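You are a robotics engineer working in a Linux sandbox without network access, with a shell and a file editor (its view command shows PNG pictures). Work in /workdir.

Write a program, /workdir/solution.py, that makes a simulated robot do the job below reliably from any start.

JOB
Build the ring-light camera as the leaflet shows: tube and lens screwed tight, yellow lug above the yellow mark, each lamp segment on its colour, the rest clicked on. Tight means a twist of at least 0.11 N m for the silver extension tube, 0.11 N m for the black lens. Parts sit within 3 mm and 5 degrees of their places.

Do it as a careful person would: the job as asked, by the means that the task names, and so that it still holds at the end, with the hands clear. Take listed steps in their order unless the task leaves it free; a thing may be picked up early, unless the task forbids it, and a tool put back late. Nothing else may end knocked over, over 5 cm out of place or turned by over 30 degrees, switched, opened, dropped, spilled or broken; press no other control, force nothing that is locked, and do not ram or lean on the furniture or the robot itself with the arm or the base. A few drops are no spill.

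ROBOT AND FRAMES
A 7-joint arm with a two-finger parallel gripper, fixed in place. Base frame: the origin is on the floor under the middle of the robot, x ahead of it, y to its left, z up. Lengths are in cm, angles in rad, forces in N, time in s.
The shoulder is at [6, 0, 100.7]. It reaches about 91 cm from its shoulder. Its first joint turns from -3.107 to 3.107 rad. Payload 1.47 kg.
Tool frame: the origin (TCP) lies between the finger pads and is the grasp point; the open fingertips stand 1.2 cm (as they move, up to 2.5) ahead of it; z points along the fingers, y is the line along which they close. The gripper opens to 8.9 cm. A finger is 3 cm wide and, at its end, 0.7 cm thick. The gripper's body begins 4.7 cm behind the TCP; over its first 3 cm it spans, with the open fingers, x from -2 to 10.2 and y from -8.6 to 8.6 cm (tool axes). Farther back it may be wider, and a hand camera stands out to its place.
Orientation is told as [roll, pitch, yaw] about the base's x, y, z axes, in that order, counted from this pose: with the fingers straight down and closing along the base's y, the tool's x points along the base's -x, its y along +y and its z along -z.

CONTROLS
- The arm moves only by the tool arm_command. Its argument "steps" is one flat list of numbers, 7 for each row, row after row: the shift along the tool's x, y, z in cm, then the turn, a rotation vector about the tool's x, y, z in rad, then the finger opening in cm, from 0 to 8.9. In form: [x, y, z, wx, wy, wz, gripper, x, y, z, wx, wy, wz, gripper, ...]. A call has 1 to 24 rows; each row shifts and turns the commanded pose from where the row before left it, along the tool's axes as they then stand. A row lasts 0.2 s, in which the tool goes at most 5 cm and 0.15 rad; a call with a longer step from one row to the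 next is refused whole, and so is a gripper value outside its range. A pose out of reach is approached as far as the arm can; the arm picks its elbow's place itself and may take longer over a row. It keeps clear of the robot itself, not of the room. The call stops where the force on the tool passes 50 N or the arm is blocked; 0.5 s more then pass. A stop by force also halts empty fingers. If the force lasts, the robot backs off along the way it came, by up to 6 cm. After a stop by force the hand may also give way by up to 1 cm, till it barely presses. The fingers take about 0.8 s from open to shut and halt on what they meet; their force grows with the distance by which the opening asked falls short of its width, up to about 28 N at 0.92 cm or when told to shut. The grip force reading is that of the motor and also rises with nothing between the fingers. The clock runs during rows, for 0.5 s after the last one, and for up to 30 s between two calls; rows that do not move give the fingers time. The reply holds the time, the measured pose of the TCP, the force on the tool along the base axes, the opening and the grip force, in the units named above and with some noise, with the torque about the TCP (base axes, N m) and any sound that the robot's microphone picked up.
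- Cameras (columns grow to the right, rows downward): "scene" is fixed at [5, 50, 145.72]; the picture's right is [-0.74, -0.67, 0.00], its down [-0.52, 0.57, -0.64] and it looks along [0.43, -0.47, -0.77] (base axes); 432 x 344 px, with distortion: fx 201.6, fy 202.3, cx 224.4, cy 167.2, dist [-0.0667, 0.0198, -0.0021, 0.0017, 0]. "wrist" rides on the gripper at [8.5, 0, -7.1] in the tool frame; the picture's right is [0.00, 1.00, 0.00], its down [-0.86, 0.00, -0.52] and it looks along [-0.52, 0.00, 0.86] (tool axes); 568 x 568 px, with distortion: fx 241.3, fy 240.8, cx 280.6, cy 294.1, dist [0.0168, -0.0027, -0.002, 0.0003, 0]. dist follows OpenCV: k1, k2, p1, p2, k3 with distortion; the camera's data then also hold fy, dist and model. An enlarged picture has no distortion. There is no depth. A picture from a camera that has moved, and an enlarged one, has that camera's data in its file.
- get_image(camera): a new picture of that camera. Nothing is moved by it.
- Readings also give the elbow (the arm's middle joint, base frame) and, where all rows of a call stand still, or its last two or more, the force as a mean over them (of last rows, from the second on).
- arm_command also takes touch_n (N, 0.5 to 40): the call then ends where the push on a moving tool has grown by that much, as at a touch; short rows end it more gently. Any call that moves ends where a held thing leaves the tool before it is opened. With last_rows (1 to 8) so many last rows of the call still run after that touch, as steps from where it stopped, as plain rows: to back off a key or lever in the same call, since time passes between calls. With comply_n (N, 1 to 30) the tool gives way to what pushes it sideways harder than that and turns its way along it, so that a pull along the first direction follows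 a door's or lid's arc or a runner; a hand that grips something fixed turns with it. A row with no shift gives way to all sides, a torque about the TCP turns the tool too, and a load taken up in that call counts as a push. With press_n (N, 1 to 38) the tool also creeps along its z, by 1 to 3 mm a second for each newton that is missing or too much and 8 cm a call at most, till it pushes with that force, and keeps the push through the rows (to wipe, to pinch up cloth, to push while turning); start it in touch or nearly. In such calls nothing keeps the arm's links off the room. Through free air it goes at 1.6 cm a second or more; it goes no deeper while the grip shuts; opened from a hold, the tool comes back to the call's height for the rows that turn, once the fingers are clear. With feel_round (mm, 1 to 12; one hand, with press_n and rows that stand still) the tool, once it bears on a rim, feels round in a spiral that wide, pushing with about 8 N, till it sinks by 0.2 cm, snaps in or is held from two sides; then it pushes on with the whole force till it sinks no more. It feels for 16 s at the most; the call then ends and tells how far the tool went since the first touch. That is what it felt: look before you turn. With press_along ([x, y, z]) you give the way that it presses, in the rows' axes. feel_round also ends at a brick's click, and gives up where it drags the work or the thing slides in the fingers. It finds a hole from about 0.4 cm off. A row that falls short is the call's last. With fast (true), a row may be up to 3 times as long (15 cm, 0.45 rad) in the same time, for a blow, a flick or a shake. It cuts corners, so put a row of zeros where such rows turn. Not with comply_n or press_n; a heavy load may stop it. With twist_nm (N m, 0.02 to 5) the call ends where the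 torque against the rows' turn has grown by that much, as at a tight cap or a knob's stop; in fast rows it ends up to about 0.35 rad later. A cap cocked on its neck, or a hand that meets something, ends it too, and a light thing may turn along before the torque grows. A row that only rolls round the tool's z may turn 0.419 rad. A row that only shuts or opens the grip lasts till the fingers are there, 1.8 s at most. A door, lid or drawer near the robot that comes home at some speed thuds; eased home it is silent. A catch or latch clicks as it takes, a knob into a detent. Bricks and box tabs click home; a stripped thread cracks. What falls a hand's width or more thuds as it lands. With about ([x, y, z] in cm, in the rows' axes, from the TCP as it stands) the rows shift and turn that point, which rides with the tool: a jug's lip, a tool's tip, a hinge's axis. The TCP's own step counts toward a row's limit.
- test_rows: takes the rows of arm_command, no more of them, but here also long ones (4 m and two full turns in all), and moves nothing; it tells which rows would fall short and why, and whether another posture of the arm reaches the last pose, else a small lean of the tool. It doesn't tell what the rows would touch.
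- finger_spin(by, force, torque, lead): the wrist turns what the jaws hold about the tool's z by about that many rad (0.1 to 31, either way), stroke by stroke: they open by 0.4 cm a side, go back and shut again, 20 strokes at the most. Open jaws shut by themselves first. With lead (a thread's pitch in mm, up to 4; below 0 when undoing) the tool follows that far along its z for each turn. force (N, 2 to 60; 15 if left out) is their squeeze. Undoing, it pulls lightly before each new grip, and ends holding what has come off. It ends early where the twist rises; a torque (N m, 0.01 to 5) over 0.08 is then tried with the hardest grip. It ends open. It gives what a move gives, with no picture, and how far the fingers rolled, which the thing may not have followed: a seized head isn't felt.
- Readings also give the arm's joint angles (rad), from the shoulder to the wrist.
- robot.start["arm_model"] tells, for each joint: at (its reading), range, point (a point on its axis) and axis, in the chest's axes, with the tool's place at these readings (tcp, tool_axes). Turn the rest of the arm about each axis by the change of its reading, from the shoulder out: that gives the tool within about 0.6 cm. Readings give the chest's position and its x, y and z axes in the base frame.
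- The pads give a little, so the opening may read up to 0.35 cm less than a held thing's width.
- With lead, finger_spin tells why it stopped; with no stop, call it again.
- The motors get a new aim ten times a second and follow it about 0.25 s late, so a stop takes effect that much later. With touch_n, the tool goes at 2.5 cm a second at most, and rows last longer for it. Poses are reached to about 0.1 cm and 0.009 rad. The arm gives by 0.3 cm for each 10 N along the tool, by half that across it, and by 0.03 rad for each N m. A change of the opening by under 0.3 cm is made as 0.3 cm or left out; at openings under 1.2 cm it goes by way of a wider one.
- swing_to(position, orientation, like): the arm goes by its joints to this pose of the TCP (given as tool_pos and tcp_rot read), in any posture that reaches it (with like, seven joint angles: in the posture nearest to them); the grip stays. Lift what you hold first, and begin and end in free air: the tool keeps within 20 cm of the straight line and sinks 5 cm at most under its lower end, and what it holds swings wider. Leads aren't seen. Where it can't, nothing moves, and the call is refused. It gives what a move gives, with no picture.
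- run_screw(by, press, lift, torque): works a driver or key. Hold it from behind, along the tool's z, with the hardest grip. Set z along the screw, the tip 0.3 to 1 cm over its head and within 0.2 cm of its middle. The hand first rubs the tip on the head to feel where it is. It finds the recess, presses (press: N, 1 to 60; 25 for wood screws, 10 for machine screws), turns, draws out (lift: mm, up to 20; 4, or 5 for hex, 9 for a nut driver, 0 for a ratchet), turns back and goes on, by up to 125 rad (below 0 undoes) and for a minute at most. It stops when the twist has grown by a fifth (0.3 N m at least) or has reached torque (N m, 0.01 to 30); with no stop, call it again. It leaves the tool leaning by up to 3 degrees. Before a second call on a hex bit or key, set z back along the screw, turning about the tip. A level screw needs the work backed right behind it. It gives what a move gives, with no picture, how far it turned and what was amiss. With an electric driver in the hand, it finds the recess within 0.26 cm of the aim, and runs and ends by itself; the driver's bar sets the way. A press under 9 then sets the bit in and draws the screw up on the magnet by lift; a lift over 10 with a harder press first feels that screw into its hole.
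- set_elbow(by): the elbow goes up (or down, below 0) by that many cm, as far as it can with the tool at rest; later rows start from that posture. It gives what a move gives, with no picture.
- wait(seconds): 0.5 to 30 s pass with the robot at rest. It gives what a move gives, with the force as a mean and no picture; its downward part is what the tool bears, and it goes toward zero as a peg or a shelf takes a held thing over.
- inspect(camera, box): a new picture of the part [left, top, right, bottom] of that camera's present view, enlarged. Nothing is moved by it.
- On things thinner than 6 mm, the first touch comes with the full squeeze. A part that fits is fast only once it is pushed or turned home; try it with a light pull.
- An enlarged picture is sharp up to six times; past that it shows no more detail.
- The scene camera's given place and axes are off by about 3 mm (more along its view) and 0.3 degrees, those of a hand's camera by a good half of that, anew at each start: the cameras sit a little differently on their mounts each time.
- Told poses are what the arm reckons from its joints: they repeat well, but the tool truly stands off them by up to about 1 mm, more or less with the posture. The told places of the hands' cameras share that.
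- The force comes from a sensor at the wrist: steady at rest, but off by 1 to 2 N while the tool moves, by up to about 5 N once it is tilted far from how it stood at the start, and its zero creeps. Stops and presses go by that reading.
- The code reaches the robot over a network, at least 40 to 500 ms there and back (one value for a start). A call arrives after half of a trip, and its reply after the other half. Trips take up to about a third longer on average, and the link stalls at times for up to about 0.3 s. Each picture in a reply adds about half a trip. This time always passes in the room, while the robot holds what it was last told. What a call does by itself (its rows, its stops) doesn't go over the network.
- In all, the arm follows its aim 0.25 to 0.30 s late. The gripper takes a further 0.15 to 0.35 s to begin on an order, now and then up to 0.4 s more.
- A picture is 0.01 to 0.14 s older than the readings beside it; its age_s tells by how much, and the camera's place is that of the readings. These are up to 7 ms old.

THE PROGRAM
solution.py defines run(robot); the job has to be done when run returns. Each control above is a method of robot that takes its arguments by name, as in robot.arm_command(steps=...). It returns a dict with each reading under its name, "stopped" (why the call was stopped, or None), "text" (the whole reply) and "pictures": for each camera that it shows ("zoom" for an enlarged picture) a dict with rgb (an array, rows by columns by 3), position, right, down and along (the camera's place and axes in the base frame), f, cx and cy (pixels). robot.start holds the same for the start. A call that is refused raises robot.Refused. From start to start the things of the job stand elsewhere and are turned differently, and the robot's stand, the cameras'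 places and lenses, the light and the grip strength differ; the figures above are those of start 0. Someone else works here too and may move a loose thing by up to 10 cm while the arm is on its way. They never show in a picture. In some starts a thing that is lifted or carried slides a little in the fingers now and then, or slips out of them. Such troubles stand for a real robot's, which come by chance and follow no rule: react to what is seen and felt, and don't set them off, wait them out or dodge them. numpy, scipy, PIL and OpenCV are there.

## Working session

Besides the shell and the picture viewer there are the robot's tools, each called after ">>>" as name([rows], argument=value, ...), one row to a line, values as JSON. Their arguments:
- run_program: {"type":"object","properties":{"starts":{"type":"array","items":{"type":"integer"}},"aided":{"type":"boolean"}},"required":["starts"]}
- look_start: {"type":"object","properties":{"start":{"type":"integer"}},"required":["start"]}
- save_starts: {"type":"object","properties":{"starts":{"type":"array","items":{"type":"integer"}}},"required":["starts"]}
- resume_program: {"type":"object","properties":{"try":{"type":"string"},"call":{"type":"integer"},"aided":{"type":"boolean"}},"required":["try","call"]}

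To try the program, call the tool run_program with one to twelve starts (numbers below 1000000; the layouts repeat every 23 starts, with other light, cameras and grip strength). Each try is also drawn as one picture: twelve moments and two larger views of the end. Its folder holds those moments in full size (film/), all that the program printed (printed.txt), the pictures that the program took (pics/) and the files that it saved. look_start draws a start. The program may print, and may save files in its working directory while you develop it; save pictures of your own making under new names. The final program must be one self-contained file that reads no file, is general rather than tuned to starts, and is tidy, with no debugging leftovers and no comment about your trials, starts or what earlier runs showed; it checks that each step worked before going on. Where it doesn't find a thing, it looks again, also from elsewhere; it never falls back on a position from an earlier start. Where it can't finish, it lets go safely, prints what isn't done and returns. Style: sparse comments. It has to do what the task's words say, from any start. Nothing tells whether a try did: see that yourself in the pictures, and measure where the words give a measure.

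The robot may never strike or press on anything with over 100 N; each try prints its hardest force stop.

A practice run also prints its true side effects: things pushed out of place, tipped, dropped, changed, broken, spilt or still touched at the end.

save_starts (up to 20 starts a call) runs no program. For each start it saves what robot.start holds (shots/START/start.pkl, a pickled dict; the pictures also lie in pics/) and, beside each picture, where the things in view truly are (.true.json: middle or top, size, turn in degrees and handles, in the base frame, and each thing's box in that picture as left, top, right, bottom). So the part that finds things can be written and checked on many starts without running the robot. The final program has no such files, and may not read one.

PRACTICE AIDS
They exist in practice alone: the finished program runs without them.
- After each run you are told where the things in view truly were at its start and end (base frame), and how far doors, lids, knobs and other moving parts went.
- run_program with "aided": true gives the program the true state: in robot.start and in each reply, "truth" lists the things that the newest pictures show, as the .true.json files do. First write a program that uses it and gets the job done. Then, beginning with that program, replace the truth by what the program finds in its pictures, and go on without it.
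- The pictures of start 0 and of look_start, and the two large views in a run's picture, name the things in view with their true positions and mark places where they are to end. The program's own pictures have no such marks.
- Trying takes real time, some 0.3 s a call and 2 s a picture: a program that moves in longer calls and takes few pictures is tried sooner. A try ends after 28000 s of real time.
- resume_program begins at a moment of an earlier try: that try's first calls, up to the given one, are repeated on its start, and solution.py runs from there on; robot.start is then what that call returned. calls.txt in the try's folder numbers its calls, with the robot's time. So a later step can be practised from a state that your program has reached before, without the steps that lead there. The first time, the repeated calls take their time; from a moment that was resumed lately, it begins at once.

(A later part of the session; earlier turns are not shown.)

```bash
cd /workdir/dev && cat state.py res.py x3.py x2.py common.py lg.sh rl.sh pic.py; ls
```

```text
import zlib,base64
_ALL=pickle.loads(zlib.decompress(base64.b64decode(b'eJztfXmAFNXVfTcNtBpiEzVqEqXcEjGLwSUJEYZqRR11gACJfmrcEAYHkMVh+ImIVqlhSyYRY5MoSZS4xTWLccHA0AVxS9w1CZrPpYgJn0oik7ihwvSvu6te96uq96rufXdggrz7hyPV79S55573aq96du8lqVQ6VYkzCwMHNuYX3lP9xyWFge19ZoxrbZtZKC8f1b7ntFlTZ1x06Nnjp7c2Hzp11vltk8a1to67qNDe7+zW5vHTp81sa501vq1wdaG9T7VloT07bYLX5OpCU2peYXj63MKCwtjCwKZ0U++m3vMLLdn2PhPaLprRXAH1mji4sGih93umPT20MGrUqJNK5aj+pynVVjh30XB79Fv/GfTJPdebI1p/12vDwf9nfq/lvPSGLX2H/e3sMxbNXvuNvL+8yNodWRy/dsAe/Vc9tP9Z933sxaH5ey67e+bKq3ZfNXvuSYt/fdT6hqrSVKc5/n82T+h/+dh8KjY6zUIljQWFUS19W3auaGr5WFDR7uUcHxtiTbxu2XrzSf8vQz9eiREn5/3lxcdCvy+9thJfkuTQ6bWzuydH1vbq3MjjDvjKgQ33zVz00Kvuqw2DN63732WXNub95R2s3YTX7lx7/W/chkEnvvfyUfbwvN++w19ea3dyX1SO7b3PHTezuRCX6W0jTn1tzn0bzC2VblB6pVhdwegLVrB1bfaWm6xddeHpw4cECBdP8drbzUNYBtdUq30wNNOWg+OSPP6gh3+WWvfDlV6SG70kU7v4SXYO7fKWm367odXFzmeCSS5j/96llqRT7TObzVRswCwvrrth6GHXbjDtkydPG324W1wz45k3/t9lv+/4yb6PHXTD3BPz/nJzld/unYlTXj35yqUNuz7xp8s+vvvX88f+++QTXzlhVYPx95lffW72AzXLv1DZdnRTt1w956SmQbs/Zz59e8PcX33vzeKX975u8pU/uaPj72vW/ufQ98bkn/KWm6xdy+qPH7f5iYcafnjVPesy+wzML/rOn6betXpNx5YNcx75/hd/1+H7Yb6a6r4c3/Y73F18h2Ox3zfz/vIia8d+mjCxEr2cMGvJzzHVjTkuOLVr7K733VD8yuLGTy/4YGPxb4W7n5v78SsbRp7e73N7Lf1G3l9ufs9v91bmlue/+8wdDbsuO3PyJ3vtn++98pCug79zR8duqYe2LG2/qraZ/Ccux/hBw4S/9vStrxz0nwu9QXHn9NrIZsu7+AL99bQVAS7Wvra8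0xx0RCWMbinkxJf23ee036wv/mbBmBPXXrm++Oe1+X0XL3mq4cH8Ib9aY4zIn+ctN7+91ms3+5K7b54xKL3qiv1H/vqSQxvzZ+/d+Y+Xd/6w4bi33yktvOad2qB5buduLCQr0E/veXDKIcuaV3rgL9W2Lmx5oJCfC20iWfvaclbIvbonSbZpPPD5wRN//f3bvSSvmbniSN+tO/76s99+4xM3DQ1sQhefFkzympnev39UdztfxX/YLZvI6X9d/fe9Vx5Y/PLbAx9ceNdGs+O0DfYf9l1TfPeJvQacccGo/DuPTX5mS35MsfTr9V/8Y3n52o7pP15w18biw0cs+/DAtcfkc//62tNdtc1/KnX3c/mJr00dYx728gEffvMz3wQVsqV3e9+Z48edP661fFTU0r+917mH8cdFcwXHRcPT6cL8coMFheb2Ps2trdNbY/eoy/c1VpezNI+9YkrhX4OGmJ9a/PoLw64YXRy84rrOL459oHjPdwZkLvvUkOL1q/d6aku53dELWqf+5DenmP/KP9dx8XVLi88MOuqPt8wbbX72ukW7/u+vTime9/DYf24ut7v/T0NXvPGxNUWIyvbM1HFt0SxHLp4zryp6Fie65SLBoeAxi+fE8+jQoUOHDh06dOjQoUOHDh06dOjQoUOHDh06dOjQoUOHDh3Y6CShcw4JXqKRb6aRk6TnSg6JnCQ9VyJJL5Gk50ok6SWS9DI5RXqJJL1MTpFeeQLEJpF30cg3kchLLolcXXqVXF16iSQ9WyJJL5GkV5WrS/fIVTu8R67c4S0PTiNXHeslknSfXFW6j1aUzsgVpTNytQ6fLZGkl0jSmXLFDl8jV3K9Rq4m3SJJr5MruV4iSa+TK0mvo1U2c9k6WkU6R64gnVOusoXn0ArSeXIF6RYHx491nlzBdZ4c3+ED5PixzqPxrmcDcHvbkgeU4wvXo+RW95HjPQ+Qu1h0lkZe6j5y/EAPkDvbmNwikee6kdwmkeM3kCUSebYbyR0SOXGoETcyNokc3WWC5C6JHL2BDO5Y0KYH0GjTg+Ro04PKXSQ6WHZ04YLk2MIFlaMLFyTHFi5Ejh0tQXLsaAmRY0dLiNwlkWNND5EjTQ+TOyRypOlhcqTpIXKk6WFypOlhcpdEjjQ9TI4zPULuoOBhNK5wEXIXBQ8rxxUuQo4rXITcIZHjRkuEHDVaIuS40RIhR5keJXdJ5CjTo+Qo0yNolOlRcpTpUeUY06PkKNOj5BjTBeQuiRxjuoAcUzgBuU0ixxROQO6SyDGFE5AjRouI3CGRI0aLiBxhuoAcYbqIHGG6iNwlkSNMF5HDTReSOyRyuOlCcrjpInK46UJyuOlCcpdEDjddSA42XUzukMjBpovJwaYLycG5i8nBdReTQ/uMhBwqXUwOlS4hh0qXkAOly8iB0iXkQOkZCRoo3ZSgYdKl5DDpMnKYdFnZgdItGRokXU4Oki5VDpIuLTtMupwcIj2GHCJdTg6RHkMOkR5DDpAeRw6QHkMOkB5HDtg7xZEn5x5HDjgkiSNP3q1vRfJk02PJnR2W3CWRJ/fXjyp58kYqljx5pMrJ3TSFvAvyALmc3EnExpGD9shbixx03iEnt7dfcuKRDAS9tchB52vyYzgXApeiQd01J4U7W59crtyGwE0ZGtRdt9ZxO6jHyDsciFyq3CWRwy4v/HeSOyRy2HmmlNwmkcMuKW0lcuIpMggtJXdJ5LAes5XIiVcmnO2XHNZdpeQ2iRzWXYlXo6ytQg68eCtT7pLIgdcQZeROT5LbJHLgBfutQw689iojh6G3Djmwu8rIXRI5sMfIyJ2eJLdJ5MDuunXIgT1GRg5Dbx1y6K0xCbnbk+QOiRx6Z2yrkENvh24VcuhNPQk5EL1VyKE9RkLuksiJynvUc+JQI27hbBI5ccfiksiJBxPEwyhY7mkJGlh32cUsYN0tCRzWZ6S5O6TciTfQgbbJyF0QmniuJ5MOHOqGBA4c6rLcHRBa6jqMnNhjZdJdGNySwG0QWiYdaBvxcRWZdAcGl6CJG0mgbTLXXRhcJt2GwS0xGmibzHWgbTLXHRhcJh2GJj5gtZWk2zC4KUZDj4ck0omnmy4MTnwuzhCjoSc+EulA22Su2zD41pEOPQSXSHdgaIl0aJeTbOagJ04S6cDcJdKhuUukQ3OXuG4D4aYQDX5sWizdBaIl0qG5i6WDczdIuUukQ9Fi6dvqkW+xdChafEgDzl0sHZy7cKzD31EQSt9W7ygIpW+z9yvMOsitZQLOnZPeVcsE/n4FJ92tmeCC4VmOvJYJPHeDI2fdV+WFoK56JvDc0zw5ywROnuXIWSaIt8Bq0p16Jg4czqRXqsWGHhyd5shZJgpvsFWtwuducJBMvYbQsDjyHLbH1Q5kq/mayC5Ty93rpNX/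Rb1gbHLkGWRvZ4S+Uzmc5ama63YtExsFz/DdBFm2FLPKo8xsSg3Gob3K+eSGgwQHPwg6F43mrUrjyYkfMzXRTgcCObhDkUEO7lAYyMEdCgs7wIKB3DaEIoMen4EwSKanaKZnabmbpLqnIXWvzmydHX/+rLa2ZsEc3N7s1t/Xc1fr0KFDhw4dOnTo0KFDhw4dOnTo0KFDh46PavSmwc8hoXM08tkkdNYhwQk3nlJpN0eZs9KwLZtA3pWlTDppbKLceEqXNlImzDQodxsHpCl3G9ObDMrdRmMd5a5XunQ95W6jgX8aIEBOucW8yXuqQRGdW4d9fiQQ1bIpm57DPz9Sj+xl/sMgaqYP8x8GUTM9836Jf5YEG+ZGH+4qkZdYqKA3mQytYnru1Rq5owAvFRlaxXTuMUUV0+toFdM5cuLcgy4ezT/Br0DO5a5iulmHOwrwOlrFdE46cb5KWwFel06ca9NVQHPSVcjr0pU273XpjgrcopjOPd+ptHmvP9pqq8ANkul16a4Kui5dibwmXW2fXpPuKMGZdLV9ek262j691uFtJTjr8MS5lF0ldG2sq5Ez6YoHcky6owYnmV6Trnj0zjq8rQY3SaYz6a4amnV4RfIcyfTAA80KQTKduU6cb95WhJsk0/3NnKuIzpBM96Urn6cbJNM96crn6RmS6f5Yt1XhJsn0FMl0f6wrk+dIpnu2OSRy9YszNNNzNNNpIz1HMj1NG+kGaaSnaZt3oyc37yZp856h7dNN0j6dHc4oklukfTo7GHJI5IqmM3JF0/2yK5rODqUUTWcH0K4a3CKZzrqMoukGzfTSDms6K5yrBi+RTGeF65FTNlY4RdPZaFE0nY0WWwnNRos2HRna9B3QdFY4RdNZ4RRNZ4WzldD4TyIEghXOVULXLkaqkROvyLHR4iihtenadGz0qOmscIqms8K5SmjitXdWOEXTGbmjhGajRdF0NlrUTFf44g0f2nRtOja06Tug6Sx3Vw1OM514cYZJd9TgJsl0Jl1xn86k22rwHMl04mVYJl0RnSGZzqQ7inCTZHqKZDqTbivCcyTTFT7rFQiS6cHPZOEjRzLdk95Td9kyJNM96eq3Vk2S6dvzrdUszXSrJ003SaZnaCPd7MmRbpBGepq2eTdIIz3wJUFVcmXTafv0HGHzbnQFPsGIjHLVKPt0/1hG0fT6g8BKptfIlUyvP0urZLpVg7skciXT6+RKLzvUyR0FeB297V924L+KbOPhRh2tYDr/toKLh5scnEauYLrFwR00mv+atILpHFrB9MBXvG0SOd50g4e7WHTwI940crTpQXIHC+e7K9704NwcaNOtANxGooMfP0ebHiR3kejQR+ex5EE01nQjCHdw6NA357Gmh8iRpodnc7FxcDOIRpoeJndJ5EjTw9/qR5puheAOCh2eIwFpegiNND0yQYONQUemSMCZboThLgYdnXwIRR7uMTjTo+QOBm6F0SjTo1NLoEyPkKNMj07pgTI9gkaZLphPBIEWzOiBMd2Iwh04WjBXFsZ0MwpHmC6aqMuGw60oGmG6aCYUl0SOMF00Aw3CdAEaYbqIHG66cAIauOmGCG6TyOGmmyK4C0WL55WjkW+r6ZqE5GDTxZOjgU0XosGmi8mhpksmCHOBcEMMB6IlyqGmSyZmc4BwU4jeRpPKSebTs4FwS4iGmk6ciNwQw4HonjVdnDt4pIvrDjVdUncbCKeNdEl/d6Fwce5QtNi2sOkZGdwQwp1Qq6EyuCVCh01Py2wUD/Vw65wrgYtts8MpynI3Reiw6WlpDxaSh1OVfh8Ntk83w+tjYYjQkZEuHQCWCO6Ec5dJh00FKN3wCG0L1ykrHT+mCB4WakrHjwgdMV069oW2hTPNSbdbhggeFRheIQtLgA5XOS3d7Altc0KNstJNNujo3ZS6LrItXKaMfKspyj2s05RKF9kWNR0lPZxoTr6nFdkmaOOI0SLbBKbLpIv2D2GmnHxnZ0TRAtOl0gXkkbEhKKYfkPP0rFy6wLaITEvuusC2cJ5ZgRecrHCEm5hy6QLbRKbLpJtRuBNqkhNZya05GJGWlsjK+ppDIRjpUumC3MMqc3LpgtxFpsukC3IPp5kWmcGtORThJlmRGV4I+nuEx5JLN6LwME/cU1DR3IWmS6QLcheaLnFdkHtYpCFc6kUUHTFdrKgagsEWzjIrdqMaZhQulhdeqSz36IGccKWy3B1hE7H0aO6Rdt6QEI51wWCLtDPl0gWDzRYzhBdXw4qgI6YbcumC3MNJpiV2SHIXk/N2GLVMorlLTOekp2ttBIPNCaH9fsFJN2r6jAhatE8PJsUdV0ZzD5vOauvWlhi18ghyt0PwXHh5up5JNPeI6WZYk1HPJEruhtAs9038Aj8TwWALk0fm2DbrmZgRdMR0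1oRJz3DVjZI7YbgVkm7WM4nmHjE9/ApGhhMYzT0y0o2Q9AqETQgczd0OocOvvmQ4DiuCloz0+g9mvT5GBB0xPRP6wft39X9FB/8ycmaIWctEdAgrG+lsvZ5TnYFfuHBC6MAk67ViOcKyyUc6q1y2lokhQEtHOvvFo9ycLT0iQguP3jlV/j9dUwiWm+5Xztd7hRgd3QcFV8ymWZeQR0wPPS1qSGB+REyv9ysnkIs4HKltpWAdhRHdAdZ+2hxcmTAiI72ee6Wmkiv2tbCl5NWfJFfsAwmKyavSrXi4KyffnJJeOQ4wSMgrazbi0eKj9/qaE8idEJpLdlNy7hHTuWSd5LqLztP5NVtSZDXsytzVSw5Lp6vY9r4TJ7W1NU8oNPVpz86YPn5Kc9vMwiWF9t4Tpk9rLpxZaM+Ma51aGNiYz1xbiaWNjLSpd1M6Mu91U9/yP3ZfNHyQMW/DmOUD/mwuraIeKO7xy8Z1c/Z40/Sw/fPe3/38v/2dSk5thfa+U5unTagkk27v0zZuSvO08kpTTamWWS3923tNHFxYtNAjyrTsMWrUqJMqcqr/aUqV8cN3enb/I6y5L+yWL8wvt2o03/dTzu/zeCWeaMwfNLEaC9uiU3aX9fSeX03ePuDVffc57Tfri4ctHHPi2ivXF58cecbxb/8xM8y5YurqU45qyo9dUF1upp/x2u13/AWF9Rd9bNWSA3++5JZPnJB/+VdvrDv2nv7DZpx3X9e3Bqzv8ER2mv3enbb0uDvH5sP+BaPTrBRjfmHWyM50U7qtUvvvjT+iEpcUBrb3mTGutezQmYWBo2QSAKUqi0wd+8oDn1n5avGaU//9wc2DXi+OOHm30lsr+w57e7ejhzw0YHTeX26Whnvt9vnlE8+8PHnvVUu+NW/kPm8Mye/+g7+d9d0hnx6WOe7Jk5ZM31QTeejsQ0+5zYaJXLSg3NHOHTezWWqHU870VuvIfptLG83rS6krs0+dbX76yG/ctO/LO69KLWs/69mHp5v9368uL97ot/vdvcsHnTIgPSzVuUevix5bbLYeMvI7P12/87D2l258avYn0qtYBvtNfryj88RDoJlK613JkbXd6Zy7D3GaD2+4OO30mpTd1HD3EVebd12Vz/vLa1X62YJvv/btXf7d8fRNM28+5o3GvN++w1/ewNo936/8B17NlofikvSm4nGLt4049bU5923wBuMJlw/x19Jxs7e82MtvV/2zzBoS4PrL/BXVv7+ePoSRX1MdZwd3T5I3f3uXJSsPXrbS21ht9JL80UxGNvRDb3lx4lfeab5/1C9Xekme7v/e36vc4tNXhHCmU90GbDaBSbb3a5007bz9WqbPmln+G9s/nxxiTbxu2XrzUe+vVzbnxBXHmv93oTmkb/4R//cH/b/V3+eOX5H3f6/+e/S5Xsb22BUsk1R14/kCNOOWv8Ul6SdRfJJP8pwxKwZ7STiOn9xD/O/LJ6/Yj0/SPs1Lrv+kWlmRScYOootmzp/xjVVvmncOf3X6F9c8Y5628ye+8PaHpxZnr/ynM+e90fmnL7ZP+OqaZ4o3v7fxhpHldm+3PvrpuY+dXrzyP7/LzvrykPzfj/nBvhdcNdocNfHyKdNOOcd86KVnV39Q7kL39J/b58j3Ts5DclyYkOPX7t338V8uf7nYOGbE2xfv9s/ilEuH/sL84IGO5+2Dtpxy0Ji8v9xk7Yae6aw6/28/6Dhg6MkD7j+jX/5rM+9877ufv6Hj1h+8fPa4m5bXNgiN6dRWHuh7XMwGcsNN/kDP+O2qfwa1BAf6TrM9s8+5oGb2oOpuyIAmGVvIjqtmL/r3pPXFSUNHjHv0L+uLfZaP+PaQlfc3vDP1tQ/M35yQf2Bwdbm5Z7vX7qTTmx677cXUqrdf/vy3v18cnj/5a/968fefeb/h8KduWdp78bu1Qs7cpxsLeYdfKG+2m1e8Qtoza4V6z1tevNVvV12YPz1QSPvQNq+Q+dGhQu7VPUlu8beUMzb966kFD8/2HgnY78gVR3puOWx5F79FdQcH3S63Dy7vNO0q/kPw9ic2yXf8Ct7pd8kLGs+e+Oy6A1mSeVbpTr/dd61Lp3/2wK+vCHA5g7zk8l9ZwXYPeVySze19mltbp7fGbtBfcT4/t3IgsX7pL57efeKo4pd/vv+bV7x4mjn0EXtjv0/dWZz74hf2On7qKHP8S61/6Cq3s96x3rr/D0cX93nh8F2XjP5jcffsC1+b+NfTij8fvvO89F+ONj/35Cf32FJu91Lp3rsWD2wF5dqemTpOcJQ6cvGcedUjvFmHcUd4FwmO8I5ZPCeeR4cOHTp06NChQ4cOHTp06NChQ4cOHTp06NChY+vFbBI665Lglk0iV/9wbZVc/aO7qbhXMWHk6t+9TcW9jwgkp0jPEj6b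WyWnSM9SPldcJSdIrzxP6pLICdKzoocXceTq0qtP0rokcnXp3fGRamXp3jPELolcWXrcO0pgclXp7LFzErmq9OiLOirkxHlsXRJ5z8y0wsjVvpFde2Je7fvejFxNev1xfRq5kvQ6uZL0GrmS9G770LSKdI5cRXqdXEU6/4oGjVxBOk+uIJ0jJ36tWUE6T46XHiDHS+fJ8dKDr+WgyU0ejZYeJCd+8tghkaOlB8mx0kPkWOlBcqz08KtYNHKk9DA5UnqIHCk98hIajRwnPUKOkx4mx0mPvn5HI0dJ7/bv3zokcpT0KDlGuoAcIz1KjpEuIMccyArIEbmL3vfcjsldEjmx7D1K7pDIMYPlv43cJpFjznc/WuTELRyNnOi5SyLv2c2rTSLfXj4QLiJHdHcRuUMiR5guIoebLvyEgk0ih5suJHdJ5HDTheRw04XkDokcbrqQHGy6+LMZNol8+/iyuvjbEeDCCcnBhROTb6PvLUu+mkEjh5ouIXdI5FDTJeRQ08XkUNMl5FDTJeQuiRxquoQcaLrs8zgOiRxouky5SyIHFk5GDiycjNwhkQMLJyOHjRbpp3lsEjlstEg/BuWSyGGmS5XDTLdkcAeCliqHmS5VDjJd/jkmm0QOMl1O7pLIQabLyUGmW6TCyclBhZMrd0nkoMLJlUMKF0PuAOBy5ZDREvPFOchokSuHmB6jHGK6XDnE9Lhv7dHIAabHffPNIZEDTI9TDjA9hhyQe+zX7pLJrRh0cp+J/b5isvQ45cnS47/zR1KeLD3+y5KJ0mPJE6UnfNaSRp4kPYE8SXo8eZL0BPIk6QnkCdKTyBOkJ5AnSE8iT5CeRB4vPZE8XnoSebz0RPJ46YnksdKTyWOlJ5LHSk8mj907JZDb6djcE8iTNhNycrvyhVU3Hi0n31TdayiTO4AnwOXkm6tXLRx18uSn1+PIK5+qVd7IOHEzAUHIU4mmx5LHzGKURN7l/apKXqE1EkyPJy9XziGQpxJMTyDPJBROTt7prV2R3MMZ8YVLIE9ZDoU8FV+4JPJM7GhJJM/ZauR+xaTTAyaQx7L6YSaRx0bMoXOPkjskcsg5riZXJLekaOJlEXf7JYdc19h6F4Q+4uSmHG4no2N6O2QbpckF4ZDIiVcgd1xyl0QO2UBqckEAtlFxVyA1eY+Q2yRy4p2GHiV3SOSAbZQm735ywDYqjtz9SJPHTaAFII+byCkZTdxGxeUOICceOxtyuA2Ay6W7ALRcOuhxE+IjG1Lp2+JZF7l0ELlUOuzpKql0EFp6tgd7Qkkq3QHBiY+lyaQDH+I0JXAbhJZJBz7ESXwWUSYdhu7Zhzgl0qFP7kqkQ586lkh3gXCJdBuGJj57K9m5EZ8bhj7zLMndgaGJ0g0xGtppJNKhnUaSuwtDy6TbMLjEdaJ0aKeR5A7sNDLpDgwuO5oD5r51pAM7DXELL5Nuw+AS6dBOIyEn7tyAnUYm3YHBJdKhnea/UroLg8uk2zC4BE18vQJYua0kHYbuxrFuc0IcGDzHE9aFKGzheSH4nVsnLwSYe4YnrwuB5p7jyDkh+PewUuGptCHB89XPvqH7hwxPHhACihwPsNC5mxx5aApzSPDkdekuEJ3hyQ2+DqDI8XQ16eC3RX3p1T5WPxlxoHCePIsmz3DkdelQNJNeJa9Jh79gbHLkNekOGM6T4z85mOHbM+kuGJ7j26PJPeldfCaobwHUenstEwy5V2ubywT/BQc2NtHkHqFPl0GTp/gemkOTZ/geaqLJs3wPRZNXCRlA4ausVt10r8eiyNOc6d5gRZFnOdPTaPJqvoxP4VO8fO4GmjzD5V6VjiPPcXVPo8mrhI7//wrfX+YJDTR5ht8i48mzXO4Z/KcKc/WxWv5/J6alMEzONhP/NVmLk4v/Em6a63IZPHmGyz2HJq9UrnbsNQyNDjworfBdUNonyjOkT5RXpDsEuKn48V0/aLknPiMeHwY1d7VvJnuRVf1mshcm5qs6kUhDcq/ObJ0df/6strZmwRzc1dmtJw9Kp1J6+modOnTo0KFDhw4dOnRsFzGXhM5SzuGS3nZNJC/tRyInnf1mSWfuZXKHRE6cz45g29ws5dQ702lRLhuYj1AueWRKFuWSh1miXK7J8Ffz1cjVTc9wt3AUyZVNN67gb+FgI93F38LBk5f4Wzhocg+tarpP7pDIVU33ydVMz6z20Iqmmz65mumZLSX8nTqO3EermV67P69meo3cIZErmT60Rq5ieuYthlYyvcatZDr3LIxLIlcxnSNXMH0oR+7guetVVzGd41YwPfDcmU0ix5seIHexaIMnR5sefA4fbboRgDskcrTpQXKs6aE3EGwSOdp0KwB3kehQ7ljy4Eti29j0oHS06UHp6JEelG5j4QHp+JEekO5i0UHpaPKA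dPzmPSDdQcN56fjNe0A6fvMekG6j4bx0hX06L91FowPS8eS8dIV9Oi/dwcM56Qr7dF66woEcL93GwznpKgdynHQXj+alK5Bz0lWO3jnpjgLcpJjOS1c6eieZzj2DrXTKVpfuqsBJpnPSlU7Z6tIdFXhNutp5Osl0TrqtAq9JVztPr0l3leAk06nn6TXpjhKcSVe8OEMyvS7dVoIz6YpX5Jh0Vw1OMr0mXfGKHJPuqMFNkulMuuJlWCbdVoPnSKYrPLgfCJLpTLrqZdgcyfTAiyMKQTKdSbcV4TmS6QrvLASCZLovXfmGS45keuCdGYUgme5Lt1XhOZLpgXdm8JEmme7lrn6XjWZ6ridNN0imp2kj3SCN9DRtpJukkZ7pyc17hrZ5t0ib9yxtn26R9unsZJtG3jMHcj65ounsSEzRdKNEMZ1dJ1A0PfD+MD4skunEo3dWOEcNXiKZzrq7oummNl0Nrk3fHk1nhVM0nRXOUUKzwimazgqnaDornK2EZqNF0XQ2Wlw1eEmbrgbXpm+PprPCKZrOCmcroVnheuQybO1ukxo5Gy2KprPR4iih2WjRpiNDm75dms4K5yqhA9+bwgcrnKLpjNxRQuO/sxQINlrUTK+NFlsJTrzLpk3fAU1nubtqcJrp+taqvrWKDn1rVRGtb62qovWtVaWwuii3VmsHFA6at+KUUVLcvGerhIwcbbpZMbr2VKiNRGeq+fqbZ7zpZqXWtQMKF01egdQeU8OTVypnldQ275kqo7LpJpt9W8n0tJewqulGtdiqpqc9vaqmVzUrm572KFnhsKb745uhsaZ7GdcK5yiQl2xWOKzpHqpWOKTp/r64NlpsFfJONlqQpvsV+72i6YxVzfTwzFdI08PkDokcaboZguNMj3w03yaR40yPkLskcpzpEXKc6RFyB4OOTGGE/zKvuunR+ZNsEjnO9Ai5i0FHZ2mgkaNMj5I7JHKU6VFylOkWyfTo1IAo06PkLokcZXqUHGO6gNxBwE2S6YIpTTCmR8kxpgvIMaYLyF0SOcZ0I4pGmC6aYM4hkaO/9B8MhOkCcoTpInKE6aI5dFw4XIBGmC4iR5guIndI5AjTReRw04VTF9lguCVAw00XzhrrksjhpgvJsbOZhMKBooUTTsFNF5KDTRfPdmWTyMGmi8ldEjnYdPH0n2DTDSHcIZGDTReTQ02XTHxqk8jRMzYFwwWiJdOr0cgDpu+EJnf4NjFCLCE6YHrOkWClU4cGTL9UipZNdmtzbTJyDyXkAYB8qgsZeQAg//wkZPrMtHzsSNAB0w2pdMgsjml595WgA9ka0qEnm0o9YLp8s2FK4DxdVjpyQVNDG1LpoIkQ5VtMSwLn22Sk0mWTOAZNl0o3JHA+2bR8oyVBh0yXSYeYnpbvLEwJ3Oba5KTba5DpllS6LHe+eboklW5I4HybXEm6ubfE6IDppnxXJSHnc63kLtnNQuYDN+TSJcMlZLpUuimG2yFynPTN4SauGC3pNHzrwPRpoZB0Gr6JESPdEKIDpkfEcGEJ4Xyqcd9rBRzI5WKkiztNgMuKkS7uNDbXIjBjXzhMETo80uXHlUJyN0yOkx4hl0lPPGXLRNVwYYjgTqSBTLolQHdFG0ikCzsNT5WJFiP6azBsrkH80zCiThNoa8ZKNwVwNypOIj3x4oyBls6bnhbISZDOJ+qTy6QbUTRvelqwRj6sKJxnYslJ0KJOY0fXLpOecBk26TVagXRXkLtMuiB3/mdLsIwLwViPjvSgHosTYkbhfJ6Ct42yXANB3SP79NAqeSGC3CP79KD0HC9EkLudiv7MIfj1C3LniyS4wx+YgU8wXFyBcg4REGJF4Rw6E12Y430VdFje9Bp5XVBYSDgcDl5b2MkD7JjcedOz0XUGhCTccKnlzs2QyaszonCbg9dyq0mv/MONaitFGgZyC0woWyMQdFiXg0e+0BaaEdaMwjl0cKbzGnlNesJIj0wQng7mF0WLNu916d4CJl1AHhjp4ZWmg00EykWb95p0IyAvYfPO/byZX8CkG1E0bzpH3sm3jyF3OTi32OHaMwYBOW96Nrw4x2ciJOdNN+uLvVpbXCZickdYOG+trP/LycUj3V+rEZAuIudN53Iv8ZXslJJLTPcIWTaOlJw3PfLdVZaNnJw3nV+9wwE2ScmF+3SmKfAKvJBctE+vRBe/OltKzpkeqPsmbnVdUvIuCXk1X8a3SUouM73E5+7KyGWmV+0MfGFQSL5ZRt7J1b1LSs6ZHtxx2dz6NsnIedON8A/8w5fJN1wiomo9WErOmR79pDjLfTPk4owZ+KWTS6dTdnWlU5Z7Ja36A7uAa+/ZyC8G+3/Itfdgfl1cl9sMufYeWXEt904JufhAzoNwe5vVYZgfvOmhAzWH23JArr2b4bxkgmsh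OmXzY7P8CmYtxAdy7CdTBOHDlpJXZCWhN8vJS4DcXTn5ZtkICzBIyd3k3DfJyUvyK/a1cOTkm+R3G1jwpgvWbCXAA+eGkTUn5m5Xpq9e8ng6XV1De9+Jk9ramicUmnZuz86YPn5Kc9vMwiWFge19LmyZ1NZcaJnVctvwnfb+0rHf+nD/183C/MLYQnvvc8+fxX55dv8jrLkv9Mp7v2Ray2vyfjhr8MmHzJmc83/oc15rc/M0/6dZv1jx+ootn/R+mtXee8L0ac2FM8voca1TCwMbzbc9cY1MZVOfpnRklu2mvuV/OIuGD1o+YN6GMcufNL2/q8xd1t44o2GXtUUP2z/vr8T/21msyG8rtPed2jxtQkV3ur1P27gp5eQGetn1r+If8bR6i1gi3CKvIu8Xq4sa833fWXPlGQPfbTSfH7Nh3oDlYxtN36WFbdEJwpt6N/WeX03ePvCYsQed/qP15hMvHtfr5dvXm9e/kj729g1/bvjpb+3FZ//jpLy/vMjanfPm8jUnLVrb8dr/rFmWOvWI/LAxLz+4aDe348i/feGUy8+6qsEXad456d1rV14xlomXRKdZKcb8wqyRp/ZqSreVa59vf3JiJao9YMa41nJnOLMwcJRMQv/2XhMHFxYt9JZmWvYYNWrUSZVOVv1PU6q89rLIMT+956h+g39fvO6NScv3v3GjuWjgPz71RJ8Dhr32xN7X7T9wTN5fXhzrt3vsD6/sdvWSro51D/zMOP7+Lzlf/OkD/1rypXUdR9z99NGtEw5YxZI/4o7f/vsTFkzkogUFmYrJsypTtQ+3d/nudSO+ftHtKxmMraBakIfH1DpQsF0q9cTj5eh3rCOjr/6xuy3NcHqBNNefnA+vlv3f0msrcZAkDXSa5a3AuJnNss7Nkv34cW2Fl9YvHepN3LXRG5SDzhjCVtflLTd3Wd3LeOL2mUO9JL6+IsDJ/n3oGStYEtdUxRwMTXbywnI6CamuXLk8f91Prg2m+ubxtVT95eb3z1761rV/me2lmvrgKO9v/47Av988vpaqU+kej2+O+CVJNcn+v9+wbrcRd20sHvTeiP9MPmhN8fIrn/rwC1+4u+G2NRsK1ywbmT/QW26ydsPP+OBTN/776YaHjn3t8a4vHu386MYxm/qsWdZw2uYRmVsnP9Pwni/r4sr+oPt66YkL55sH/PC7xc8eftkl3yhXc/+7Vg5b+eDlDY9u/kyvD089Me8vN1m7iy68+uS7Hlrd0HV278bzTvmKc8VPvvZG8+rVHYNGXD3w4bb5tQ3bbd2b5tNDrInXLVtf/IP3N2TSCXl/eZG1Y794Y/5oR0Zf/dN9af75hqm5T97rmD9p+ecP33hgYy2N6pifODLvLzdZu8Dvnzu+u9KEDCPvsMI1bx1x6mtz7tvgpXrqBH8YuUP95aZ3MPIKSyE04g/z2ucn1obRoCMqYXRXRS9v+d1vb9l9dLHxxkVbusr989QL+v74xQ0vddz8wu2XrX9tdH4Pb7m53G/32L2P/uORnR7vmPb6zz99wqid8scPPujeVe8/1vDU7w7uN27jSx2M/q87d3tFN3mVKt7GVbT/DbP8ij491F9ufuC385Y3BCvqtHj//tMFoYru1V0Vzf3juZ/fcPk68+F7z2379aNvFFsHL/vx6Bsmme+vP+Gmw3Yfk//rh+9//f5H3zAHHTb6xtvL7Xb9/DFnPft6g1mYsvcvr3lqP+f6Vadf9amB44pHvP6zjNsy3nzg3luueKfsgDHvs9e9+xSsouUDkfaPz5h0/vnjWvdrmX7+hObWpB0UQ4vX2jvEKmsXzcYbmeENijjrcnGb2/s0t7ZOT0z38KsWN75fLsqn//DeReMfPap42PRzL1x84QRzyAXXfO7U9y41j7pw1Lo/nXSUecBvbzj/3XK7fPaxAacsajH773lU/srPP1Z8b889rM/MmVBsXXvW2q8uaCmu7D+kX2e53Y9WHN439e6jRUi67Zmp4wRHtSMXz5lXPSKcdRh3RHiR4IjwmMVzEupnhs9ZYGX3Q3A6iYnw6ZuLg1shOA4dPn1DvrZphOAODh5CI1/bJL5yGjbdQaEFp/GYCJuO7DNh010UmvjGath0pG1hctzbtpHrPA4KHjYdl3vEdFyXi1yocVHwsOnEl3VxXS5sOtK2MBrX5SKm42wLm05919fBwImv20ZMR3W56NU5FwOPmI6zLYJGdbnoFV2UbRHTUblHTSe+aYyyLWI6qssJLsliyKOmo2yLkrsItOAyvo2AR03H5C64fYLpcgmP3SRF1HTie86YLhc1HWVbFI3pcgLTt91r0knPFiaEwHSMbVYUjuhyopsvDhxu0GwToBFdTnTDzoXDTVLuW+ElbYRtlgBug9Ei0xFdzqDZJkAjupzwLi2c3CTlnvjU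T3z06Cviwtus8C5n0HIXobfZ6+0mSXnSE3YJITAds1u1ImjiPt1FwI0oHIEWmL7dfPSl+w/kbATciqAxRzPadC606aAwonAEWpvOh42AWxG0Nh0UZgStTQeFEYUj0Np0PmwE3IqgtemgMCNobToojCgcgdam82Ej4FYErU0HhRlB78CmOwi4QSqcwHRM4f7bbri4CLjAdASa+FVbbbo2XZsODW26Nl2bDg5tujZdmw4Nbbo2XZsODW26Nl2bDg1tumL9pF+lgNXPksFB9ZN/lcKGwA0ZGlY/KbkLQcu/ZAIiN2Vo0KDRpkeDaLoDQUtNhxXOJBVObroNgUtNhxXOksFdCFpuOojckKFhuxgpuQNBa9Oj4ULQ2nTFwslNB5FLTYcVziIVTmo6rHCGDA47IJMWzoagpabDRospg7sQtDY9Gtr0+NCmR8OGoLfW5p149O5C4PIPCdoQuEWSLt+ng2wzaLlL0RCw3HTYaDFlcAeClpoO63FS02GjxZLBbQhaajqscAapcFLTYYWTmg4rnEkqnNR02L5FaroLglsyOAj932b6pmo1lU23UxU7VE3Xl2FBYUTQO/BlWBcB71HTu/2J0h3lUVw9WrjYUUaLNl2bji1c1PSe/VgPhjxqOqZwAtMdBDxqOmq0RE3HjJaPmOmY3KOmY+Ci0x5E4UWnPYg+Zwng8E4nPu0hznsPVi9GQ7OXnOtCkzdJucvOdYHkgNmF48IikUvOdaGdzhDDbSCcRi4xHUpuksglpjtAuNh08GbSIpGLTQeTG0K4C4UL0eDNTNKkcAmRsb21OHCIDh06dOjQoUOHDh06dOjQoUOHDh0fnTAx94kigZ5hKxBZ7FRNwTCRc/4EI42dZioYOewUWcGwsNOqBSKDnd4rGAZ2arJgaNMVQ5uuGCYp9zQt9xwtd4PUYVO0DpulddhhFHAqTRKeytkk+FwSOuOS4AYJnSKN1FTWIcEvJaEzNNMNmwQnDfRylyOhU7NJaH2PUocOHT0T1Zmts+PPn9XWJpo1vDq79eR/VGbhTp6+OhyRp1eIc4Y6GHjk6RXc0VyEHLV/iz6yZGPgZhiNOpqLPjrj0nLHoKO54w5qaKZH+gzOdINkerS/2xh0xDbcITxxUueIbSg0cUJq4mTaYdu26UTgxEnMe3QC9m6ePH6bTnwftg1perjLIU9fDJLpYduQpoe7nIuDh23DocO5I00PdzkHBw/Zhr1CY5JMD3c5G4cO2Ya9QmOQTA/bhkSHcsdeqAh1OQcJD9qGNT3U5bCmh7qcjYQHbUNflqOZHrINSx7MHX11KtjlHCQ6aBv6Wmywy6GvTgW7nI2F00wPdjkXCw/ahkUHc0ebHuxyDhYesA1/AT7Q5dCmB7ucjYUHbMNfgA90ORcNp5keyB1/HTrQ5Rw0nLcNb3qgy+GvQwe6nI2G87njTQ/k7qLhgbqj0QHlaNODWymHhN7G+3QjCLeR8CAaa3rogMJFws0gHIkOFW4bH8hZJNNDRzPadGho07Xp2nRwaNO16Ui0Nl2b7iLh2nRtOhKtTdem70imhwpn49ChwmFNDxXORcKDhdvGN1wMmulBNNb00GjRpkNDm65N16ZDQ5uuTdemg0Obrk1HorXp2nRtOjS06dp0bTo0dmDT/WD1c5TQrH6KL6mz+im+tsvqZyuhWf0UX1Jng8ZVgyua7gcbNNp0ZBBNZ4VzldC1rY0aOSucoumscI4SmhVO0XQ2WhRNZ4WzldBstGjTkaFN7xnTWeEUTWfkjhKaFU7RdFY4NdNrhbOV4Gy0KJrORourhK4dkKmRa9O16djQpveI6cTNO/HonfUZRw1ukUxn0hX36cw2Ww1ukUxnrrlK6NqFCjVyNlrUTK/1OEcJzsquaDobLWqm1wpnK8FZ4dRMrxXOVYLXrvAooWuFUzO9tm9xlOBsO6FoOiPfrkz3vvWobLpVLZeq6foyrKLpO/Bl2B3X9J79EkUQjTU9VDis6aHCOTh0aLRgTQ+NFqzpljZdm45D78Cmhwrn4NChwmFNDxVu235oKFQ4rOkmyfTwB56Q5KHRsiOZHsrdJsHRp2zBwrtYeLDPYdHBTqdwysb3OgcP59QrnbLVs1c5ZeOStxXg9dyVztMJpgfIlc7TSabznc5RgNdHjIrpHLmK6XVyFdM5chXTudHm4tH8ZpJGrmA6T+7g4UYdrWA6v5nZql+X8npHl1mSRLzpkqnmoaZbSfBYtGSq+XrEm24kwZ1YuJmATjA9SXq86ZLJ4uthx8KTbEsY6Um5u7HoRNviyY0EdMJINxPgTjw8AZ1gepJtCSM9+sHsYNgk6QmmJ+XuxsOTulw8OqnLJW3eE8gdEjxp855gW9LmPaFydgLcikUn7dMTBqubADfi4QnohLonmZ5QdycBHl/3xH16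PDxxn27Ewu0keCw68UAuvnJuEtyMhSeh4zc0iQdy8XV3kuBWHDr5QC6WPPlALhZuJ6FjbUs+eo+Fu4lwMw6eiI51PfnoPdZ1JxFuxaCTTY/dSCabbsTB7UR4HBpwyhYHdxPRsbYlk8exA07Z4nqskww35WjAKVucdMApW1yPtZPhlhwNMD2ux7rJcCMGnowmmh5XdycZHtNnIOfpMXDIeXpM4W0A3JCiQRdn5OQuAB0jHUJuStGQizMxrjsAuHy0gS7OWFL4f7/p8txdCFyeOwSd+lCGBl2Ry1wvgzsgdhkadkWu0uEdUc+BXZEzKyUyBXAbgk5XSiTq9bDLsLlKiUS5uyC4VSmRJYCD0JlKiUS9HnYZ1qiUyBDAHRC8WiIBGmy6K9zUbQemp2mmp9+imJ7KXU8xvWwZxfRUlmJ62TKK6eXCE0wvV45ietkyR5i7C0NnusS5A8mNTmHuYNNdYYd1YOhsSdhhwaZvEnZYsOmrBWC46V3CgxKw6Z0C4fC7bNYVwtyB6NRcQ4SGmp52heQOlF14JAq/y2aK4OC7bOIjURsKJ5kuOZpzwXChdDB6kAgNvrWaXiCCO1D4rqLc4aYLCwc2XXwIb0PhhggNN11I7kLR4vM2MLmo7AjTheQOKXe46UI4/H66IYLbJDjiIQrCPr0Sog0NHC0aL4iHKETjxYHDBZXDPEQhIEc8RCEqnF2ZvnrJwrTXor3vxEltbc0TCk2927Mzpo+f0tw2s3BJob33hOnTmgtnFtoz41qnFgY2mm977RvZqpt6NaUiU1839Z1XmDyrMvP18EH/HLN8wLwNzxQv3uOXjevmFIq7rL1xRsMua4vBDPd2vL+dxUpabYX2vlObp02o5JNq79M2bkrztPJ6U2WqWS23Dd/pjkuHffyZnffKF+aX+RrN96+txNLG/D6PV+KJxvxBE6uxsC06LXdT76be81l2tnXjA7+9ZffRxWNuXLSlq7SxOHPDiBfmPd9n1cG/Om/P3m+Mzt92Q3W5uf9NXrtL+p2z6NpvZYcVrr9wz/90ueaTdxRu/OTp2VXZu5c8f+uzfVb5KsxP3F148Io7xubjfek0K2rnF2aN3KdXU7qt0Hzo/wc1yyWN')))
def _build(self):
    k,a,s=self.kit,self.arm,_ST;by={p.name:p for p in k.parts};by['arm']=a
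    for p,(sup,place,astray) in zip(k.parts,s['parts']):p.support,p.place,p.astray=by.get(sup),place,astray
    un=lambda x:np.unpackbits(x)[:self.space.mat.size].reshape(self.space.mat.shape)>0
    self.eye.error,self.space.mat,self.space.clutter=s['error'],un(s['mat']),signed_distance(un(s['clutter']))
    a.grip,a.least_opening,a.snaps,a.pops,a.rest_load=s['arm'];self.pops_mended=s['mended'];self.pockets=s['pockets']
    self.taken=s['taken'] and (Grip(*s['taken'][0]),s['taken'][1])
    if self.pockets:self.read_pockets=lambda:None
    for i,step in enumerate(self.steps()):
        if i<s['fitted']:self.fitted.append(step);continue
        self.persist(f"fitting the {step.part.name}",self.fit,step,s['done'] if i==s['fitted'] else []);print(step.part.name+': done')
        if i+1>=s['fitted']+_MORE:break
Builder.build=_build
_run2=run
def run(robot):
    global _ST,_N,_MORE
    _,_ST,_N,_MORE=min(_ALL,key=lambda x:abs(x[0]-robot.start['t']))
    robot.start['pictures']=robot.get_image(camera='wrist')['pictures'];_S['n']=_N+1;_run2(robot)
# usage: res.py RUN_START:CALL[:nsteps] ...  -> dev/state.py (append to build; resumes Builder at a STATE line; picked by robot time)
import sys,pickle,zlib,base64
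A=[]
for x in sys.argv[1:]:
    r,n,*m=x.split(':');a,b=r.split('_');d=f'/workdir/runs/{a}_start{b}/';S=pickle.load(open(d+'log.pkl','rb'))
    t=[float(l.split()[1]) for l in open(d+'log.txt') if 'STATE' in l and l.split()[0]==n][0];A.append((t,S['states'][int(n)],int(n),int(m[0]) if m else 1))
blob=base64.b64encode(zlib.compress(pickle.dumps(A)))
open('/workdir/dev/state.py','w').write(f'''
import zlib,base64
_ALL=pickle.loads(zlib.decompress(base64.b64decode({blob!r})))
def _build(self):
    k,a,s=self.kit,self.arm,_ST;by={{p.name:p for p in k.parts}};by['arm']=a
    for p,(sup,place,astray) in zip(k.parts,s['parts']):p.support,p.place,p.astray=by.get(sup),place,astray
    un=lambda x:np.unpackbits(x)[:self.space.mat.size].reshape(self.space.mat.shape)>0
    self.eye.error,self.space.mat,self.space.clutter=s['error'],un(s['mat']),signed_distance(un(s['clutter']))
    a.grip,a.least_opening,a.snaps,a.pops,a.rest_load=s['arm'];self.pops_mended=s['mended'];self.pockets=s['pockets']
    self.taken=s['taken'] and (Grip(*s['taken'][0]),s['taken'][1])
    if self.pockets:self.read_pockets=lambda:None
    for i,step in enumerate(self.steps()):
        if i<s['fitted']:self.fitted.append(step);continue
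        self.persist(f"fitting the {{step.part.name}}",self.fit,step,s['done'] if i==s['fitted'] else []);print(step.part.name+': done')
        if i+1>=s['fitted']+_MORE:break
Builder.build=_build
_run2=run
def run(robot):
    global _ST,_N,_MORE
    _,_ST,_N,_MORE=min(_ALL,key=lambda x:abs(x[0]-robot.start['t']))
    robot.start['pictures']=robot.get_image(camera='wrist')['pictures'];_S['n']=_N+1;_run2(robot)
''')
# ---- simulated drops
_rng=None;_dropped=set();_P=0.6
_travel=Worker.travel
def _tr(self,goal):
    global _rng
    a,part=self.arm,self.cargo
    _rng=_rng or np.random.default_rng(int(a.robot.start['pictures']['wrist']['rgb'].sum()))
    if part and part.name not in _dropped and any(f.name=='offer' for f in traceback.extract_stack()):
        _dropped.add(part.name)
        if _rng.random()<{'filter':.15,'pillar':.17,'housing':.35,'segment':.25,'diffuser':.5}.get(part.name.split()[-1],0):
            goal=within_reach(goal);stops=self.space.route(a.pose,goal,a.opening,part);f=_rng.uniform(0.1,1.25)
            q=posture(stops[0])[0]*(1-f)+posture(stops[-1])[0]*f
            _travel(self,goal if f>1 else joint_frames(q)[-1])
            v=a.pose[:3,:3].T@(unit((goal-a.pose)[:3,3]*[1,1,0])*_rng.uniform(0,1.5) if f<1 else _rng.normal(size=3)*[.12,.12,0])
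            lo,a.least_opening=a.least_opening,0;a.grip=a.opening+1;a.rows([np.r_[v,0,0,0]]*3+[STILL]*3)
            _log('DROP',part.name,'f %.2f'%f,part.pose[:3,3]);a.rise(1.0);a.least_opening=lo;a.fingers(0)
    _travel(self,goal)
Worker.travel=_tr
_td=Worker.track_down
def _t(self,part,point,n):
    _S['td']=_S.get('td',0)+1
    if _S['td']>1:raise Lost('dev limit')
    r=_td(self,part,point,n)
    if r:_S['td']=0
    return r
Worker.track_down=_t
_recover=Builder.recover
def _rc(self):
    k='rec%d'%len(self.fitted);_S[k]=_S.get(k,0)+1
    if _S[k]==4:raise Lost('dev limit')
    _recover(self)
Builder.recover=_rc
_l2=Eye.look
def _ll(self,*a,**k):
    if _S['pic']==175:
        _S['pic']+=1;raise Lost('dev limit')
    return _l2(self,*a,**k)
Eye.look=_ll
import glob,sys,pickle,json,os
sys.path.insert(0,'/workdir/dev')
for f in sorted(glob.glob('/workdir/src/*.py')): exec(compile(open(f).read(),f,'exec'))
from mos import mos
np.set_printoptions(precision=3,suppress=True,linewidth=200)
def told(pic):
    A=np.stack([pic['right'],pic['down'],pic['along']],1);u,_,v=np.linalg.svd(A)
    return frame(pic['position'],u@v)
def draw(view,items,k=1.5,gamma=.7):
    im=(255*(view.rgb[:,:,::-1]/255)**gamma).astype(np.uint8)
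    im=cv2.resize(im,None,fx=k,fy=k,interpolation=cv2.INTER_CUBIC)
    for shape,pose in items:
        rows=view.edges_of(shape,pose)
        if not len(rows): continue
        uv,n=view.trace(rows,pose); d,_=view.nearest_edges(uv,n,1.5)
        for p,e in zip(uv,d): cv2.circle(im,tuple(int(x) for x in np.round(((p+.5)*k-.5)*8)),9,(0,255,255) if abs(e)<1.5 else (255,0,255),-1,cv2.LINE_AA,3)
    return im
# usage: lg.sh run start from to [exclude-regex]
awk -v a=$3 -v b=$4 '$1>=a && $1<=b' /workdir/runs/$1_start$2/log.txt | grep -v -E "${5:-trim|travel|look}" | sed 's/  */ /g; s/\[ /[/g; s/STOP stopped in row/STOP/; s/: the force on the tool.*//; s/: the torque grew.*/ tq/; s/fit\.//' | cut -d' ' -f2,4- | cut -c1-${W:-130}
# usage: rl.sh run start [from to]
awk -v a=${3:-0} -v b=${4:-99999} '$1>=a && $1<=b' /workdir/runs/$1_start$2/log.txt | grep -E "${G:-REC|DROP|reloc|PRINT fitting|Not fin}" | sed 's/  */ /g; s/\[ /[/g; s/ \]/]/g; s/^ //; s/from \[[^]]*\] middle //; s/ lamp segment//; s/extension //; s/PRINT fitting the //; s/## relocation/RELOC/' | cut -d' ' -f1,3- | cut -c1-130
# usage: pic.py out cols size run_start:call ...
import sys,glob,pickle
from mos import mos
def path(tag):
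    r,n=tag.split(':');d=f"/workdir/runs/{r.split('_')[0]}_start{r.split('_')[1]}"
    S=pickle.load(open(d+'/log.pkl','rb'));ns=[l['n'] for l in S['looks']]
    return sorted(glob.glob(d+'/pics/*_zoom.png'),key=lambda f:int(f.split('/')[-1].split('_')[0]))[-len(ns):][ns.index(int(n))]
if __name__=='__main__': mos([path(t) for t in sys.argv[4:]],sys.argv[1],int(sys.argv[2]),int(sys.argv[3]))
a.png
b.png
build.sh
c.png
common.py
debug.py
dims.py
e1.py
e10.py
e11.py
e12.py
e2.py
e3.py
e4.py
e5.py
e6.py
e7.py
e8.py
e9.py
ed.py
exp2.py
exp_arm.py
hand.py
layouts.py
lg.sh
lib0.py
logmos.py
mock.py
mos.py
ov.py
pic.py
res.py
rl.sh
rv.py
sm.py
state.py
stats.py
t1.py
t10.py
t11.py
t2.py
t3.py
t4.py
t5.py
t6.py
t7.py
t8.py
t9.py
x1.py
x2.py
x3.py
```

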